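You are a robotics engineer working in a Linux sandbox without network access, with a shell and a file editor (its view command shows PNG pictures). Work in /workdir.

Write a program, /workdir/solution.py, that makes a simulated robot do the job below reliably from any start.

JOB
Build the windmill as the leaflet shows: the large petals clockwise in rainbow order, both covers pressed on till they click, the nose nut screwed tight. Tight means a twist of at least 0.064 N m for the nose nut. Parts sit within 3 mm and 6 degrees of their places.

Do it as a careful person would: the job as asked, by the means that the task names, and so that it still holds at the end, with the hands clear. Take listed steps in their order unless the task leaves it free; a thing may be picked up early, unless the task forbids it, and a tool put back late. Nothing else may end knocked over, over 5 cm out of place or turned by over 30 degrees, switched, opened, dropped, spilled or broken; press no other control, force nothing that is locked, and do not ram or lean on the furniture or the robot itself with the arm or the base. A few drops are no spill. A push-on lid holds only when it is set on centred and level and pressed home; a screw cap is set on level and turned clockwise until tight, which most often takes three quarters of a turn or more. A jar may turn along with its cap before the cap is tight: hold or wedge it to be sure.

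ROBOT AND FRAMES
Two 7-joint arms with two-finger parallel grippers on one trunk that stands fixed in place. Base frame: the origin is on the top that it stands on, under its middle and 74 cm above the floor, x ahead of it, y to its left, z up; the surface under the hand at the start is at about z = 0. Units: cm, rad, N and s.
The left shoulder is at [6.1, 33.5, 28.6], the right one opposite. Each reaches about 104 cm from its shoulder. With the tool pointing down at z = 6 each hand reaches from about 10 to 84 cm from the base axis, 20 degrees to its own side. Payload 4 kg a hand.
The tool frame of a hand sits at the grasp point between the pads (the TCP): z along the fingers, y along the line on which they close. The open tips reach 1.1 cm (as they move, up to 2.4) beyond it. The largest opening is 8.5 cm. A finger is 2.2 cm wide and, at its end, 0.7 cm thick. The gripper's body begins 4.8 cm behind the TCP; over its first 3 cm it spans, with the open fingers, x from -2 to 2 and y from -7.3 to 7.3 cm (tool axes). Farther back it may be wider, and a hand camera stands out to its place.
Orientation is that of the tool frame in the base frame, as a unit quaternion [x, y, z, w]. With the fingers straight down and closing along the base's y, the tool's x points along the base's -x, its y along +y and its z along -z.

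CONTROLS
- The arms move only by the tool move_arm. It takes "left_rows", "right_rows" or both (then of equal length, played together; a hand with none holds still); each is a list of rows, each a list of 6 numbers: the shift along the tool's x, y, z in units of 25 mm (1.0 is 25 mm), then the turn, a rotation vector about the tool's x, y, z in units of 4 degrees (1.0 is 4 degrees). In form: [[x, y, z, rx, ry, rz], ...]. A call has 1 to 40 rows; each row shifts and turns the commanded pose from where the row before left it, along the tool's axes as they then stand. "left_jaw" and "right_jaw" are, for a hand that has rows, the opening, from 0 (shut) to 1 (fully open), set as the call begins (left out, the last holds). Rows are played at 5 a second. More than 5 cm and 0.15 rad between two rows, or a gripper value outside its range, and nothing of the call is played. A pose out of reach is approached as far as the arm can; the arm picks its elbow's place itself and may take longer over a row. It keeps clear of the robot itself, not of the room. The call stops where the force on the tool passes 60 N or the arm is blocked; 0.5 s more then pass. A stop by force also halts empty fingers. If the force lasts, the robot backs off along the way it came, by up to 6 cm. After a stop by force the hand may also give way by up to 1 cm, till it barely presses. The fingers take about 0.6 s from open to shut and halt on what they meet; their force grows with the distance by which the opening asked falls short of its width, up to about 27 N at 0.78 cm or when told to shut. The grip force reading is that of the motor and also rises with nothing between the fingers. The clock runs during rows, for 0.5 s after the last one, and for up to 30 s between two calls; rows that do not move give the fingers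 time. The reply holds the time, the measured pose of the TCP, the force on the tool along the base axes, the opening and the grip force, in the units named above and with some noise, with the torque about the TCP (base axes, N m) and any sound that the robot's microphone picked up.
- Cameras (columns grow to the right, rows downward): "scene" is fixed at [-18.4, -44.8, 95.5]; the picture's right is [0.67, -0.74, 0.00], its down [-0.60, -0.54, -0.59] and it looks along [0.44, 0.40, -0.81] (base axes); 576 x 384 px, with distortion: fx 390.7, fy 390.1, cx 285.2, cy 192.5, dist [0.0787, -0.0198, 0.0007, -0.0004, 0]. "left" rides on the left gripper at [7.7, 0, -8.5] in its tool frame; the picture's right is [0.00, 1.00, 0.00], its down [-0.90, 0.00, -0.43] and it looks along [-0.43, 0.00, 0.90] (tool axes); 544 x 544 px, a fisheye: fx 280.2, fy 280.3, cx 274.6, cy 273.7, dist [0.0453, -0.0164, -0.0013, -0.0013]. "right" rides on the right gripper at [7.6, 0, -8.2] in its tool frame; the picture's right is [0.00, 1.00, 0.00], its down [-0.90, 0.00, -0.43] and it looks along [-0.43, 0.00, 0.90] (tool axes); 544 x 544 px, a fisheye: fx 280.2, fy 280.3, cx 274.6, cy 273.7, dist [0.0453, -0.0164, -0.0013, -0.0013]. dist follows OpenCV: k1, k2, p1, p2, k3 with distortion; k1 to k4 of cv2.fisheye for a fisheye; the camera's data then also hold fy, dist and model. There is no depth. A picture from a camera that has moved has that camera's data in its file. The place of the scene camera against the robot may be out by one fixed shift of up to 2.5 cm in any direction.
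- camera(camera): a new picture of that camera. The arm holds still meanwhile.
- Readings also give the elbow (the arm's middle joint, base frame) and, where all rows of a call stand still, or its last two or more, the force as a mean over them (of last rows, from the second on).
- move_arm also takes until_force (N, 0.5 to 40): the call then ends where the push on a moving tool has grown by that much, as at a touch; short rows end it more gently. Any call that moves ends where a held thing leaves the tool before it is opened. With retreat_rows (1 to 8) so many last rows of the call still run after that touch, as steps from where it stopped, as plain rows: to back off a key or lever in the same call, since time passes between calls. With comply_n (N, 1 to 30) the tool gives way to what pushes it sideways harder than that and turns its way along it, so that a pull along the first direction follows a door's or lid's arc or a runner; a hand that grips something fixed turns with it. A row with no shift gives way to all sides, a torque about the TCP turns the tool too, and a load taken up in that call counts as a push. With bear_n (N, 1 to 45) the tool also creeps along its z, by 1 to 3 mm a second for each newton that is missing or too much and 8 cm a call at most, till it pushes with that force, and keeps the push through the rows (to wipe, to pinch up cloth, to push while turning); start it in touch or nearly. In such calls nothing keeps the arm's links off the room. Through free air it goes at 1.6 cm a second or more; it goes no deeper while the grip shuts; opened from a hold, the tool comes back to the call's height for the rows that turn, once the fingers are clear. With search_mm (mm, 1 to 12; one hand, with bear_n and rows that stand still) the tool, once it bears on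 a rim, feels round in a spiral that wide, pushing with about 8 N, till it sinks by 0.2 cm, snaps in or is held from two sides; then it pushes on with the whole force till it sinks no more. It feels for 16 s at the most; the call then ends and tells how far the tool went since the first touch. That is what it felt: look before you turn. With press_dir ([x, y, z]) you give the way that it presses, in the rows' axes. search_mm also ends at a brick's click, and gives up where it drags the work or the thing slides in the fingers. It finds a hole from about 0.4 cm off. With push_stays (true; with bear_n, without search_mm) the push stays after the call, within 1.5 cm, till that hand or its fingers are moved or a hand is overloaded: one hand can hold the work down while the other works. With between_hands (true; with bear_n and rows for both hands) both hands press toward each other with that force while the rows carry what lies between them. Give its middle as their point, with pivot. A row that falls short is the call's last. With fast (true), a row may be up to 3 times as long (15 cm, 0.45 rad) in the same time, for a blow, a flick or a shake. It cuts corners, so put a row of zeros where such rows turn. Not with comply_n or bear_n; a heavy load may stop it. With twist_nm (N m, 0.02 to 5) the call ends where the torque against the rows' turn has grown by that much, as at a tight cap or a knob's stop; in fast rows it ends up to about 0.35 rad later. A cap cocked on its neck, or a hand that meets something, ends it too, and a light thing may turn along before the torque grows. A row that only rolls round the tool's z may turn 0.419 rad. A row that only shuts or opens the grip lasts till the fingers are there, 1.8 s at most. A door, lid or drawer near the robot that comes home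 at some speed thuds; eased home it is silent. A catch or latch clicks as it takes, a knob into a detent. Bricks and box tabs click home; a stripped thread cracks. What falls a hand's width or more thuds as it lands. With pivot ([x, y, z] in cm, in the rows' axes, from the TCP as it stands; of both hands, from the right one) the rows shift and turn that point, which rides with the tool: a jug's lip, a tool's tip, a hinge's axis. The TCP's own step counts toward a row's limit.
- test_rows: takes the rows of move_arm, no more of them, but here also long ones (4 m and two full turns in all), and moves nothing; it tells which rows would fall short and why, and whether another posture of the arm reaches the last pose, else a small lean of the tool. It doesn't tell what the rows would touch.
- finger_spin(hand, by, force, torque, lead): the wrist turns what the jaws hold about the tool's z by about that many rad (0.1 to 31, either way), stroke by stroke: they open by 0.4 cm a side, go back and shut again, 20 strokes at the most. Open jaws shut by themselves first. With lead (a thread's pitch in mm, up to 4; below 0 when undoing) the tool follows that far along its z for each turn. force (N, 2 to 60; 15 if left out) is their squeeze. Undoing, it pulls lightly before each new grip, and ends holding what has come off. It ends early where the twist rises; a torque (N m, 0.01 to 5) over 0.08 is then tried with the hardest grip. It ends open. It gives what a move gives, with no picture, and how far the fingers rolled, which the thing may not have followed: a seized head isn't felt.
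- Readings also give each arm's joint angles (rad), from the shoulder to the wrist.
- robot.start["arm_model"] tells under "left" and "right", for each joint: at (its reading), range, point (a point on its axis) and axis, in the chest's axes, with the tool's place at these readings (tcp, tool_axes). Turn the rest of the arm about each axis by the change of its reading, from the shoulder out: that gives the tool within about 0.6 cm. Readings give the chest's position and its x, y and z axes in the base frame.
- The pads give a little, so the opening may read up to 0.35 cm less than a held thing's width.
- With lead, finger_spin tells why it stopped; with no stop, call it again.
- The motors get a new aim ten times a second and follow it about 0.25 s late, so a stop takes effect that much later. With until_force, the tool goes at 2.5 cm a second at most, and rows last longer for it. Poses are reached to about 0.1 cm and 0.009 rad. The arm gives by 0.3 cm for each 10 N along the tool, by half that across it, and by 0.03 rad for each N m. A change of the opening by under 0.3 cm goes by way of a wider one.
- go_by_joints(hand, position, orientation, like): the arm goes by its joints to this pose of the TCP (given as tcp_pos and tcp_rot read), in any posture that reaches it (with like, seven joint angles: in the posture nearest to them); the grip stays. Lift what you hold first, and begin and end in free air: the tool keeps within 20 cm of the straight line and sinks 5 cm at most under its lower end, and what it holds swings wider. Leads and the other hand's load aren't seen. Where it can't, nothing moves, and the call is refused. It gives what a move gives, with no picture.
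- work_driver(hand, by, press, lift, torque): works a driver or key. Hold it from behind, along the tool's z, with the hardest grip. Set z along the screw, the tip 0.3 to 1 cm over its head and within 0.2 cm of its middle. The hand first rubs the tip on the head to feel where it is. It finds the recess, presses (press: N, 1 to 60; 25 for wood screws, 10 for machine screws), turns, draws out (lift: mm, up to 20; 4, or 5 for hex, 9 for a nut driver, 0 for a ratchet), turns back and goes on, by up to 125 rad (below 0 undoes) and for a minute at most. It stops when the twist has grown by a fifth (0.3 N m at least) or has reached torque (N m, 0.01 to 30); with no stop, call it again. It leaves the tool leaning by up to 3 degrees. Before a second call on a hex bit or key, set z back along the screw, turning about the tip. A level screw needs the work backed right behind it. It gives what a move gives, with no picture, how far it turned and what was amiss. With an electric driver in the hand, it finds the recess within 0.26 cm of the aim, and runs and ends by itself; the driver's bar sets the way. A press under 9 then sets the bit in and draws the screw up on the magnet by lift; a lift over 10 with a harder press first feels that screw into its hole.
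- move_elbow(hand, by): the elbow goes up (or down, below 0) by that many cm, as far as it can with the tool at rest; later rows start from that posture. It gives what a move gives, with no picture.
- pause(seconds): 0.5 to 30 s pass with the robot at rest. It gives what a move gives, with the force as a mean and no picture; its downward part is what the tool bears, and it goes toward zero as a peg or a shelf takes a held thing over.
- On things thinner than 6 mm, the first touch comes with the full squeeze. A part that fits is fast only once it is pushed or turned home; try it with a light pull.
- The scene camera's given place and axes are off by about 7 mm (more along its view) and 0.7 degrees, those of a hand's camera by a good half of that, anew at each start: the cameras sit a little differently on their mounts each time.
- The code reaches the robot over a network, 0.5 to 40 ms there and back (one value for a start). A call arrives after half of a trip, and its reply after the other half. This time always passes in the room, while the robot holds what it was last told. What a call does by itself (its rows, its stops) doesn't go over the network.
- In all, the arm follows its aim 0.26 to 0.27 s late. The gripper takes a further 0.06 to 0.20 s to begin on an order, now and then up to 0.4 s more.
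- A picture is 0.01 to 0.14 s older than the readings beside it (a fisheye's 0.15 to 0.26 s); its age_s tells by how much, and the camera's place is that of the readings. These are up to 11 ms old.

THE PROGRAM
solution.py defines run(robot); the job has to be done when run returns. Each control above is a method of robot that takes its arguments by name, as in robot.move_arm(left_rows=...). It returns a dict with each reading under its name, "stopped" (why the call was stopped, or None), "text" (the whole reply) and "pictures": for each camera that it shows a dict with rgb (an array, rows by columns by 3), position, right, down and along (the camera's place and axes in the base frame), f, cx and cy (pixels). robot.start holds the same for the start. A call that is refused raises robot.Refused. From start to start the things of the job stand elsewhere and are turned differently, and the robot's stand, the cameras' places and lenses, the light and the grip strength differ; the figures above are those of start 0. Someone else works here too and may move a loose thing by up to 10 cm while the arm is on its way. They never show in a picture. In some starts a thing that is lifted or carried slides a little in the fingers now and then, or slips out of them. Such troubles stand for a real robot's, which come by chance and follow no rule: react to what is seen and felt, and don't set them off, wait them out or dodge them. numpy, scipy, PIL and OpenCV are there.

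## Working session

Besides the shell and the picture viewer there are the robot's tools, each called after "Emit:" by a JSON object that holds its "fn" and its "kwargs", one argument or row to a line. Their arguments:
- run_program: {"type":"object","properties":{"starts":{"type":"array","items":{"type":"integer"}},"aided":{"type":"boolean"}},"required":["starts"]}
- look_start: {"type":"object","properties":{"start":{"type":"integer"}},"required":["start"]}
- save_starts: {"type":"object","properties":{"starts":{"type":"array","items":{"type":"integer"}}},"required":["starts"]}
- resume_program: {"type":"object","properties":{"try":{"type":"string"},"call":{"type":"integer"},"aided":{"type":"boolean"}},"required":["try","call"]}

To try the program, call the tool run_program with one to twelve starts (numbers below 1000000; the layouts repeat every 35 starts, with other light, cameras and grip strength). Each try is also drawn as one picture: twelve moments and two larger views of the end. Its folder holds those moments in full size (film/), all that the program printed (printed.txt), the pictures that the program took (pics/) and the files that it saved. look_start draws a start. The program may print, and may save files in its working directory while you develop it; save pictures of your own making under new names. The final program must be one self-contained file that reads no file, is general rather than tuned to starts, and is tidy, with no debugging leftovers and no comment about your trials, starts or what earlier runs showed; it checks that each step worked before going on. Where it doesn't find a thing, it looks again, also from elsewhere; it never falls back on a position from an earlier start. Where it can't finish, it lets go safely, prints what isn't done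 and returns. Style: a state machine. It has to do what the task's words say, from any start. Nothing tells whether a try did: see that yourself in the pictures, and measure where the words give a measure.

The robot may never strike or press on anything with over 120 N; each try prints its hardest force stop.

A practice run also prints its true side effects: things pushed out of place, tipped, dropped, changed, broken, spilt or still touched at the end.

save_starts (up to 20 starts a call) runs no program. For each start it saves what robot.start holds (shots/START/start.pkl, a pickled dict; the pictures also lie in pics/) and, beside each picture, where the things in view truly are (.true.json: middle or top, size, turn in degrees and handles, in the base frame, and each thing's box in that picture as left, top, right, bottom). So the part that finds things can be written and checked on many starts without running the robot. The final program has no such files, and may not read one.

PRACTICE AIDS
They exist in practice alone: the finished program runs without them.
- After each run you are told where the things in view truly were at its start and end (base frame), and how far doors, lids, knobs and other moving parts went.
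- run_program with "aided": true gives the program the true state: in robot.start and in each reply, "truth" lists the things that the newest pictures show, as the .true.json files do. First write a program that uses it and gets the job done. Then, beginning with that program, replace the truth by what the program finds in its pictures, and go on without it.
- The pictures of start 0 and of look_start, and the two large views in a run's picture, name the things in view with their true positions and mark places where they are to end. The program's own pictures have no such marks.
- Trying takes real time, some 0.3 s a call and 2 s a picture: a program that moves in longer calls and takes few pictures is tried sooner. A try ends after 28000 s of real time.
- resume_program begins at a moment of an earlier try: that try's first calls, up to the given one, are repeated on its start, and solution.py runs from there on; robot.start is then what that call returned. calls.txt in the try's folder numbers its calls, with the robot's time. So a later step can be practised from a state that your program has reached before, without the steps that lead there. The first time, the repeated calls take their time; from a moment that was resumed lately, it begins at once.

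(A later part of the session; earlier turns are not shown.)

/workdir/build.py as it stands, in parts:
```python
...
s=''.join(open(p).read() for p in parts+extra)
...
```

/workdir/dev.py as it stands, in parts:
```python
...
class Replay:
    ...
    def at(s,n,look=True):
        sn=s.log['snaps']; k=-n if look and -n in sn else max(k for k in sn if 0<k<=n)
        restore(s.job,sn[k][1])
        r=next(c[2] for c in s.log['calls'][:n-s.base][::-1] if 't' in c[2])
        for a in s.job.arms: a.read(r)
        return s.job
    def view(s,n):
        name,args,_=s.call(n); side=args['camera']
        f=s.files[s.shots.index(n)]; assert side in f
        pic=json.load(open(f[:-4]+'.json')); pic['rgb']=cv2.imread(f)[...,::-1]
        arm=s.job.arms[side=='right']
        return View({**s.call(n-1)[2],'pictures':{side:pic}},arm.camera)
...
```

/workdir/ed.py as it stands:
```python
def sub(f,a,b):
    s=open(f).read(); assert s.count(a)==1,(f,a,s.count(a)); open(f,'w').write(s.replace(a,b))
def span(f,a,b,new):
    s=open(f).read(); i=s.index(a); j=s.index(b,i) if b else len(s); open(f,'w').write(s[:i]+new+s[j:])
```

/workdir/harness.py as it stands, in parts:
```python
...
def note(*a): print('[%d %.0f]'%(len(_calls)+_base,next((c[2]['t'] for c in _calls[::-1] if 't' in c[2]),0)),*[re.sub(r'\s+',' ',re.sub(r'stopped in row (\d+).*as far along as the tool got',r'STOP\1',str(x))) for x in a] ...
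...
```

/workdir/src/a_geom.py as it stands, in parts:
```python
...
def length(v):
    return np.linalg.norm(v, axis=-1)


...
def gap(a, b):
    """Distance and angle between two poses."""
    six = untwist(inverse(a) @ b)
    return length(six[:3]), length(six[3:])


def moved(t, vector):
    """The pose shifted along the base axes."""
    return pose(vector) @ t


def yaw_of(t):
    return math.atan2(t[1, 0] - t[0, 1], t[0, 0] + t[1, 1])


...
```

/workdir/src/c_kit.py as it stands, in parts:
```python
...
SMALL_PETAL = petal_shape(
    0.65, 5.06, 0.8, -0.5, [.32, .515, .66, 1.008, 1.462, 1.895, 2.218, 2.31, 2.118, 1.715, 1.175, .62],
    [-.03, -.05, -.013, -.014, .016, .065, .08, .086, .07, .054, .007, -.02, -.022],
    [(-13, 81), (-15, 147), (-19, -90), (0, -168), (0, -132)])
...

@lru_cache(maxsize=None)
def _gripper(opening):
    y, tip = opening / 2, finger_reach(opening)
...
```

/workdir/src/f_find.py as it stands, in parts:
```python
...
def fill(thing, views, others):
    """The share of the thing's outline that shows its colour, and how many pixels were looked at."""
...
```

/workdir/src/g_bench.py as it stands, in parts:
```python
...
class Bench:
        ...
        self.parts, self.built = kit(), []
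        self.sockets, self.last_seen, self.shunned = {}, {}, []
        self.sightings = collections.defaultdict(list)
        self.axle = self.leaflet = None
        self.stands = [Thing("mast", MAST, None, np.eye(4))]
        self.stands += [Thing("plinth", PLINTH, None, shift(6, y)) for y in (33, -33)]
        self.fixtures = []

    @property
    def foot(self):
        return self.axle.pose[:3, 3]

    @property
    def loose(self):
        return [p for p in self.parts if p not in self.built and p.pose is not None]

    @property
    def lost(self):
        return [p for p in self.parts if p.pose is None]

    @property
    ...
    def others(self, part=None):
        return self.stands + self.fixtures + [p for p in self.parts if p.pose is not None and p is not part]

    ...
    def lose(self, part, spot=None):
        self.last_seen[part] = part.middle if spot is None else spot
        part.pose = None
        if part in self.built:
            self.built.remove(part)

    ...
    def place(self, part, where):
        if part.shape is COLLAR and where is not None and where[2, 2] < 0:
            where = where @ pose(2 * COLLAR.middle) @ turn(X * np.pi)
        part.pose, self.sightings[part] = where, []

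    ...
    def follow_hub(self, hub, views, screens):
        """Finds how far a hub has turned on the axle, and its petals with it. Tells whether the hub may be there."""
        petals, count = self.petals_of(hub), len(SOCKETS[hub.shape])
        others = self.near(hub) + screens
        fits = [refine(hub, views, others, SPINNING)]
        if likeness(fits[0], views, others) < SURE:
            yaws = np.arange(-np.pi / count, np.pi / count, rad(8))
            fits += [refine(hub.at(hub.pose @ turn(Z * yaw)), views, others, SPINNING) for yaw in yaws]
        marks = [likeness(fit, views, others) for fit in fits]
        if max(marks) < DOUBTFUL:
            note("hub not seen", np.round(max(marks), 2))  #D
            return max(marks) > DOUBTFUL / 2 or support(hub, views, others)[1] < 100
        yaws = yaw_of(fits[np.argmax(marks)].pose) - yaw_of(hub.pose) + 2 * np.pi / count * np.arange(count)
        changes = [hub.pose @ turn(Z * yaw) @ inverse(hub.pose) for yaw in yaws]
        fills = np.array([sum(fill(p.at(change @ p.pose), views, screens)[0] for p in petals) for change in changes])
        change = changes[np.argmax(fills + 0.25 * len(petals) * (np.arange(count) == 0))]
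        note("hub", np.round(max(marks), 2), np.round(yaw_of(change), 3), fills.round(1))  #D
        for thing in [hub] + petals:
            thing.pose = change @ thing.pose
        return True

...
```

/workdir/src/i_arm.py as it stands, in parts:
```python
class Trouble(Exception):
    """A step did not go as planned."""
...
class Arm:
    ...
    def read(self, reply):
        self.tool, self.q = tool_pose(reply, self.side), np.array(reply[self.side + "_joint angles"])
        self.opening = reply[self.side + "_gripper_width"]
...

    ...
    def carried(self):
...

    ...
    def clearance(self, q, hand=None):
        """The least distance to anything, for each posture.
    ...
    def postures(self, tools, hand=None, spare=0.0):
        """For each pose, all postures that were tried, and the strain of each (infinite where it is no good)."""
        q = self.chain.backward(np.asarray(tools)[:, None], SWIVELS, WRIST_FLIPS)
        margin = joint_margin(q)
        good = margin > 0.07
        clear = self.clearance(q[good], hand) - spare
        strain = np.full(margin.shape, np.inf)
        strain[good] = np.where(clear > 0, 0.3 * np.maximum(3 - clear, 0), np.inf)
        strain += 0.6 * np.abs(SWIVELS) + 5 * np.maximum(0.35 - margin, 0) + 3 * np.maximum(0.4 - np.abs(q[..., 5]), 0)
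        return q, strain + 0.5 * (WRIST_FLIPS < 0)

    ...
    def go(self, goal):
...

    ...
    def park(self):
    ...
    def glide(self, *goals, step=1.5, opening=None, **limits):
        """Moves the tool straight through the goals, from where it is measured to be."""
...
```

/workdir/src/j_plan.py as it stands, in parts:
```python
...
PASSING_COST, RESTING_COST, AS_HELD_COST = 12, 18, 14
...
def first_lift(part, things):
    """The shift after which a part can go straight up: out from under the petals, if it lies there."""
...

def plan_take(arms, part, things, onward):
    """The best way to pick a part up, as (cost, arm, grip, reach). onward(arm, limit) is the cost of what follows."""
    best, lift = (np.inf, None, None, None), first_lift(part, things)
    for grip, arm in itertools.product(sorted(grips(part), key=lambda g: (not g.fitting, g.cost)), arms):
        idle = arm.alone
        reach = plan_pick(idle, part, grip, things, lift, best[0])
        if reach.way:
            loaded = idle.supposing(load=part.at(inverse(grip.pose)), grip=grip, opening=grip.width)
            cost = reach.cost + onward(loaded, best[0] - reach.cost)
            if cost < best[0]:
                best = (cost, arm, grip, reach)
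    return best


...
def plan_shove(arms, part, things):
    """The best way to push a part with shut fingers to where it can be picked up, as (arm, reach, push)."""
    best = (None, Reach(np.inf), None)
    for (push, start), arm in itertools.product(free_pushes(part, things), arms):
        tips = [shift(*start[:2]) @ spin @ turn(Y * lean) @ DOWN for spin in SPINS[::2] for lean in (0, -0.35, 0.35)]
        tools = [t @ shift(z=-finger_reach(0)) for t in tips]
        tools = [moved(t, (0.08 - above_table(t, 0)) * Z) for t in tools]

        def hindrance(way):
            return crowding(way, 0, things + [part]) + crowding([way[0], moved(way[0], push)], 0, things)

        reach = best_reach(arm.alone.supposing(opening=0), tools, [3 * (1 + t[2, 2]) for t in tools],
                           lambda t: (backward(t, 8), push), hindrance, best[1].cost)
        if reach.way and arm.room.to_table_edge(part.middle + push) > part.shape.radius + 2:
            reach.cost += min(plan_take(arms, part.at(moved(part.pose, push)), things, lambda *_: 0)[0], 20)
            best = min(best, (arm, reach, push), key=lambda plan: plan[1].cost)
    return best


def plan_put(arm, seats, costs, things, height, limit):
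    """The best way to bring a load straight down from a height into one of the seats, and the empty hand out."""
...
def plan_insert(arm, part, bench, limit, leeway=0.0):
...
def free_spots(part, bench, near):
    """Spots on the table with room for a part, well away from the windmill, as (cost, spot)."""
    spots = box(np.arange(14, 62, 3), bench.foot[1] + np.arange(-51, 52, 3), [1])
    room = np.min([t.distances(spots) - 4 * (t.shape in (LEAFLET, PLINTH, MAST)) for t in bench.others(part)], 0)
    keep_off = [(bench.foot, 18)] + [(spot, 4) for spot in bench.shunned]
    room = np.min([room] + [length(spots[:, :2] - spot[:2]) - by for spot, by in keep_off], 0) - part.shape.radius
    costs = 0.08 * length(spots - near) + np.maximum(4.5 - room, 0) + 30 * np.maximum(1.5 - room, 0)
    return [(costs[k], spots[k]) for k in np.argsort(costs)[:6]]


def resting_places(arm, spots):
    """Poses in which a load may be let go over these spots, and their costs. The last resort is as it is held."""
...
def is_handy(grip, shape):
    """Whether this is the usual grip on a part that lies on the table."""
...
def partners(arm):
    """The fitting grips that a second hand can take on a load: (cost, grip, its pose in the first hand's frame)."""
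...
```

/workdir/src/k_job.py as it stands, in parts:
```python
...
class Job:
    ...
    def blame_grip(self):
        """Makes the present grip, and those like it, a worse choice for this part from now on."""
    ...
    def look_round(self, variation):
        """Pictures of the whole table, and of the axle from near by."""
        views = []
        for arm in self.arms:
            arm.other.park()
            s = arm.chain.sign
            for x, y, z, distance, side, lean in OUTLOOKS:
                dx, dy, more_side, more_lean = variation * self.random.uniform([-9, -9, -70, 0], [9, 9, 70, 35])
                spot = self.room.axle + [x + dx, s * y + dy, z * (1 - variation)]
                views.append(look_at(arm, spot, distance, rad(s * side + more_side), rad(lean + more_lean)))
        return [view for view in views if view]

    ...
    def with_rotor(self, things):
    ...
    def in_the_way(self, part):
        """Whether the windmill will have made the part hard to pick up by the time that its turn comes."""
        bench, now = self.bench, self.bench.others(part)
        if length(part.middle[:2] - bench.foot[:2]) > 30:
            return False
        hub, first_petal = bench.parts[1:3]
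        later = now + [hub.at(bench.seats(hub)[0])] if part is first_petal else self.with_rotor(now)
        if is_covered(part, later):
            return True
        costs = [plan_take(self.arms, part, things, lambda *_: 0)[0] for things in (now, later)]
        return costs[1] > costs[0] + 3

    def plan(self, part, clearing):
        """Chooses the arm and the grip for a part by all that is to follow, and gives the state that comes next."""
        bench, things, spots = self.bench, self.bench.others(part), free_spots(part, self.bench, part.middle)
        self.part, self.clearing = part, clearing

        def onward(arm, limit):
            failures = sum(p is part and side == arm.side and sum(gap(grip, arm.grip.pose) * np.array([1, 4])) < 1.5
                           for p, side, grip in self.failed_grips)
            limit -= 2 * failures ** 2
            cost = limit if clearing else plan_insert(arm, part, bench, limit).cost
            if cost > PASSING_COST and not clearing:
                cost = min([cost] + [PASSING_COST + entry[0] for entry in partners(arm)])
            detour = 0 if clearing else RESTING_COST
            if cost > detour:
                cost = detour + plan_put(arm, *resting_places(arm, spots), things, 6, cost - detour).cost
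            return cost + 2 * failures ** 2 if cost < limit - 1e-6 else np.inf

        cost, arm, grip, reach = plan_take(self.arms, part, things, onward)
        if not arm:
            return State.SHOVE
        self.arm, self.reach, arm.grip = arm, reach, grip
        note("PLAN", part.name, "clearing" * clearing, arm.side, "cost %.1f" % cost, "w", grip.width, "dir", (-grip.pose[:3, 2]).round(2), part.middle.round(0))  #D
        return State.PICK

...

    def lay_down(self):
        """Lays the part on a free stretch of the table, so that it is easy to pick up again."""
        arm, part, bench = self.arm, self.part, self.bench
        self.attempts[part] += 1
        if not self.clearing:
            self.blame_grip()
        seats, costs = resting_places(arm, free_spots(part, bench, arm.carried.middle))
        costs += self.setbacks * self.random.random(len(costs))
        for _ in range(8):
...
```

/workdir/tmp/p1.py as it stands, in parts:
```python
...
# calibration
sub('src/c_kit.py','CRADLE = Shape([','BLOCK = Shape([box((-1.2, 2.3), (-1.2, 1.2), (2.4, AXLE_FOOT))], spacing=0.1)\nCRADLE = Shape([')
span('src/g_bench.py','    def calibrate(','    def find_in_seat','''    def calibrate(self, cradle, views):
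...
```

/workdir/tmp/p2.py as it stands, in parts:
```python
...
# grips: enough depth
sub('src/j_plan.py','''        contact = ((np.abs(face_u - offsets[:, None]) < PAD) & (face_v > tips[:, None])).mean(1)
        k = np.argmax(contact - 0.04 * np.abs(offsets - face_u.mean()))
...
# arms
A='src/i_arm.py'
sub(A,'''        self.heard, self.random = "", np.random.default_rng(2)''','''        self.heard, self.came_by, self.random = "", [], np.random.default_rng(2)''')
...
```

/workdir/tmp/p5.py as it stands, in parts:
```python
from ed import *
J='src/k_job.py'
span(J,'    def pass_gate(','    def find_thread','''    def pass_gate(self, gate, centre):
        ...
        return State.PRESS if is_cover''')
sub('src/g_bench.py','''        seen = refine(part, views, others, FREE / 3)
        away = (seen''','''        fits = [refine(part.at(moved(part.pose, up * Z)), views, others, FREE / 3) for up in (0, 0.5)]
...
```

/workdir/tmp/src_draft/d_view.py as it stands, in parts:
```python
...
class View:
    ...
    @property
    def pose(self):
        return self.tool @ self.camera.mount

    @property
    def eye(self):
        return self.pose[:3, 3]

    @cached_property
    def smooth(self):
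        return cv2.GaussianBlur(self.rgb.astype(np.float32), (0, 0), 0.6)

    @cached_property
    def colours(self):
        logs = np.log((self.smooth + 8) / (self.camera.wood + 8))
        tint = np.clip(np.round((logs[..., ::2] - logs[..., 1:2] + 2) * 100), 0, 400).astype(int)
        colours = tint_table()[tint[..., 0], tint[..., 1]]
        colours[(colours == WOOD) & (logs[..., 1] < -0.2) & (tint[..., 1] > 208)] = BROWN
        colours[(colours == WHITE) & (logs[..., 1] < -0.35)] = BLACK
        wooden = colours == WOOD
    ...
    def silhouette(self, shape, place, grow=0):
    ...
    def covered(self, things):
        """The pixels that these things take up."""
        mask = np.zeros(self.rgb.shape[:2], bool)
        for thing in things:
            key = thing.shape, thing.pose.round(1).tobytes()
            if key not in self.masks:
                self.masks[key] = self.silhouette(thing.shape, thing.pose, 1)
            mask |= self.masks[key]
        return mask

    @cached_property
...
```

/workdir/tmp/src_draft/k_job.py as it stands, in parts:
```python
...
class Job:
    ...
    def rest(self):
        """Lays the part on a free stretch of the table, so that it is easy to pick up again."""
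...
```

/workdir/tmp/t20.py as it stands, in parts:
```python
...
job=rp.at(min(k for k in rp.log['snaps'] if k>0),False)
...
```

```bash
cd /workdir && cat > tmp/p6.py <<'EOF'
from ed import *
J='src/k_job.py'; P='src/j_plan.py'
# memory
V='src/d_view.py'
sub(V,'''    @cached_property
    def smooth(self):
        return cv2.GaussianBlur(self.rgb.astype(np.float32), (0, 0), 0.6)
''','''    @property
    @lru_cache(maxsize=14)
    def smooth(self):
        return cv2.GaussianBlur(self.rgb.astype(np.float32), (0, 0), 0.6)
''')
sub(V,'''        mask = np.zeros(self.rgb.shape[:2], bool)
        for thing in things:
            key = thing.shape, thing.pose.round(1).tobytes()
            if key not in self.masks:
                self.masks[key] = self.silhouette(thing.shape, thing.pose, 1)
            mask |= self.masks[key]
        return mask
''','''        bits = np.packbits(np.zeros(self.rgb.shape[:2], bool), axis=1)
        for thing in things:
            key = thing.shape, thing.pose.round(1).tobytes()
            if key not in self.masks:
                self.masks[key] = np.packbits(self.silhouette(thing.shape, thing.pose, 1), axis=1)
            bits |= self.masks[key]
        return np.unpackbits(bits, axis=1, count=self.rgb.shape[1]).view(bool)
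''')
sub('src/g_bench.py','''        part.pose = None
        if part in self.built:''','''        self.place(part, None)
        if part in self.built:''')
sub('src/i_arm.py','''        clear = self.clearance(q[good], hand) - spare
''','''        clear = np.concatenate([self.clearance(some, hand) for some in np.array_split(q[good], len(q) // 40 + 1)])
        clear -= spare
''')
sub('src/c_kit.py','@lru_cache(maxsize=None)\ndef _gripper','@lru_cache(maxsize=32)\ndef _gripper')
# hub sector
sub('src/g_bench.py','''        fills = np.array([sum(fill(p.at(change @ p.pose), views, screens)[0] for p in petals) for change in changes])
''','''        telling = [p for p in petals if all(screen.colour != p.colour for screen in screens)]
        fills = np.array([sum(fill(p.at(change @ p.pose), views, screens)[0] for p in telling) for change in changes])
''')
# lay-down
sub(P,'''    """Spots on the table with room for a part, well away from the windmill, as (cost, spot)."""''','''    """Spots on the table with room for a part, spread over both sides of the windmill, as (cost, spot)."""''')
sub(P,'''    return [(costs[k], spots[k]) for k in np.argsort(costs)[:6]]
''','''    for side in (spots[:, 1] > bench.foot[1], spots[:, 1] <= bench.foot[1]):
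        left = np.where(side, costs, np.inf)
        for _ in range(4):
            best = left.argmin()
            yield costs[best], spots[best]
            left += 6 * (length(spots - spots[best]) < 9)
''')
sub(P,'''def plan_take(arms, part, things, onward):
    """The best way to pick a part up, as (cost, arm, grip, reach). onward(arm, limit) is the cost of what follows."""
    best, lift = (np.inf, None, None, None), first_lift(part, things)''','''def plan_take(arms, part, things, onward=lambda arm, limit: 0, limit=np.inf):
    """The best way to pick a part up, as (cost, arm, grip, reach). onward gives the cost of what follows."""
    best, lift = (limit, None, None, None), first_lift(part, things)''')
sub(P,"things, lambda *_: 0)[0], 20)","things)[0], 20)")
sub(P,"reach.cost += min(plan_take(arms, part.at(moved(part.pose, push)), things)[0], 20)","reach.cost += plan_take(arms, part.at(moved(part.pose, push)), things, limit=20)[0]")
sub(J,"part, things, lambda *_: 0)[0] for things","part, things)[0] for things")
span(J,'    def plan(self','        cost, arm, grip, reach = plan_take','''    def building_cost(self, arm, limit):
        """The cost of building the part in from this hold, if need be by way of the other hand."""
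        cost = plan_insert(arm, self.part, self.bench, limit).cost
        return min([cost] + [PASSING_COST + entry[0] for entry in (partners(arm) if cost > PASSING_COST else ())])

    def plan(self, part, clearing):
        """Chooses the arm and the grip for a part by all that is to follow, and gives the state that comes next."""
        things, spots = self.bench.others(part), list(free_spots(part, self.bench, part.middle))
        self.part, self.clearing = part, clearing

        def onward(arm, limit):
            failures = sum(p is part and side == arm.side and sum(gap(grip, arm.grip.pose) * np.array([1, 4])) < 1.5
                           for p, side, grip in self.failed_grips)
            limit -= 2 * failures ** 2
            cost, detour = (limit, 0) if clearing else (self.building_cost(arm, limit), RESTING_COST)
            if cost > detour:
                cost = detour + plan_put(arm, *resting_places(arm, spots), things, 6, cost - detour).cost
            return cost + 2 * failures ** 2 if cost < limit - 1e-6 else np.inf

''')
span(J,'    def lay_down(self):','        arm.other.park()\n        arm.go(reach.q)\n        arm.glide(*reach.way[-2:0:-1], moved(reach.way[0], 1.5','''    def plan_rest(self):
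        """A resting place for the load from which it is easy to go on: (pose, reach, whether it lies stably)."""
        arm, part, bench = self.arm, self.part, self.bench
        seats, costs = resting_places(arm, list(free_spots(part, bench, arm.carried.middle)))
        hassle, plans = self.setbacks * self.random.random(len(costs)), []
        if self.clearing:
            things, good = self.with_rotor(bench.others()), 3
            onward = lambda hand, limit: 0 if is_handy(hand.grip, part.shape) else np.inf
        else:
            things, good = bench.others(), 7 + PASSING_COST * (part.shape is SMALL_PETAL)
            onward = self.building_cost
        for _ in range(12):
            reach = plan_put(arm.alone, seats, costs + hassle, bench.others(), 6, np.inf)
            if not reach.way:
                break
            seat = seats[reach.choice]
            stable = any(length(seat[2, :3] - rest[2, :3]) < 0.05 for rest in part.shape.rests)
            later = plan_take(self.arms, part.at(seat), things, onward, good + 12)[0] if stable else good
            note("rest?", seat[:2, 3].round(), "%.0f" % np.degrees(yaw_of(seat)), "%.1f %.1f" % (reach.cost, later))  #D
            plans.append((reach.cost - hassle[reach.choice] + later, seat, reach, stable))
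            if later <= good or len(plans) > 3 and min(plan[0] for plan in plans) < good + 5:
                break
            hassle += [2 * (distance < 12) + 2 * (angle < 0.6) for distance, angle in (gap(s, seat) for s in seats)]
        if not plans:
            raise Trouble("there is no place to lay it down")
        return min(plans, key=lambda plan: plan[0])[1:]

    def lay_down(self):
        """Lays the part on a free stretch of the table."""
        arm, part, bench = self.arm, self.part, self.bench
        self.attempts[part] += 1
        if not self.clearing:
            self.blame_grip()
        seat, reach, stable = self.plan_rest()
''')
EOF
PYTHONPATH=. python3 tmp/p6.py && python3 build.py harness.py && cat > tmp/t21.py <<'EOF'
exec(open('/workdir/dev.py').read())
for run,n in [('020_start3',822),('020_start3',391),('020_start3',445),('019_start2',257),('020_start3',186),('016_start9',545),('020_start14',132)]:
    rp=Replay(run); n=min(k for k in rp.shots if k>=n); job=rp.at(n)
    if not job.arm.load: print('no load',run,n); continue
    t=time.time(); print(run,n,job.part.name,job.clearing); s,r,st=job.plan_rest(); print('->',s[:2,3].round(),st,'%.1f s'%(time.time()-t))
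EOF
python3 tmp/t21.py; python3 tmp/t20.py | grep -v PLAN
```

```text
2684 lines
020_start3 822 small petal 2 False
    rest? [52.  8.] 61 16.9 19.0
-> [52.  8.] False 0.2 s
020_start3 391 green petal False
    rest? [25. 55.] -176 2.5 19.0
    rest? [38. 48.] 124 3.8 6.6
-> [38. 48.] True 2.8 s
020_start3 445 green petal False
    rest? [25. 55.] -176 0.7 19.0
    rest? [19. 68.] -116 1.2 6.1
-> [19. 68.] True 2.3 s
019_start2 257 orange petal False
    rest? [ 13. -64.] 34 1.0 8.1
    rest? [ 28. -60.] -116 1.6 6.0
-> [ 28. -60.] True 2.2 s
no load 020_start3 193
016_start9 549 small petal 1 False
    rest? [ 42. -55.] -19 3.9 13.0
-> [ 42. -55.] True 1.8 s
no load 020_start14 139
import (104, 104)
views (143, 159)
    axle [ 33.959 -13.013  -0.   ] (np.float64(0.8046183322391876), 2160)
cal (211, 211)
found (220, 231) 276
plans (234, 234)
CacheInfo(hits=31322, misses=22, maxsize=32, currsize=22)
grippers (234, 234)
```

```bash
cd /workdir && ls && ls runs | tail -20 && wc -l src/* solution.py && free -m
```

```text
ba.py
build.py
dev.py
ed.py
ex1.py
ex2.py
ex3.py
ex4.py
ex_common.py
fake.py
fit0.py
harness.py
kin0.py
kin1.py
lib0.py
ortho.py
pics
planeview.py
runs
shots
solution.py
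src
start0
summ.py
tmp
tools.py
015_start15
015_start3
015_start5
015_start7
015_start9
016_start10
016_start13
016_start2
016_start3
016_start6
016_start9
017_start2
018_start2
019_start2
020_start11
020_start12
020_start14
020_start16
020_start2
020_start3
    97 src/a_geom.py
   132 src/b_shape.py
   124 src/c_kit.py
   158 src/d_view.py
   215 src/e_fit.py
   228 src/f_find.py
   203 src/g_bench.py
   152 src/h_chain.py
   309 src/i_arm.py
   367 src/j_plan.py
   622 src/k_job.py
  2684 solution.py
  5291 total
               total        used        free      shared  buff/cache   available
Mem:            3991         349        3565          13         300        3642
Swap:              0           0           0
```

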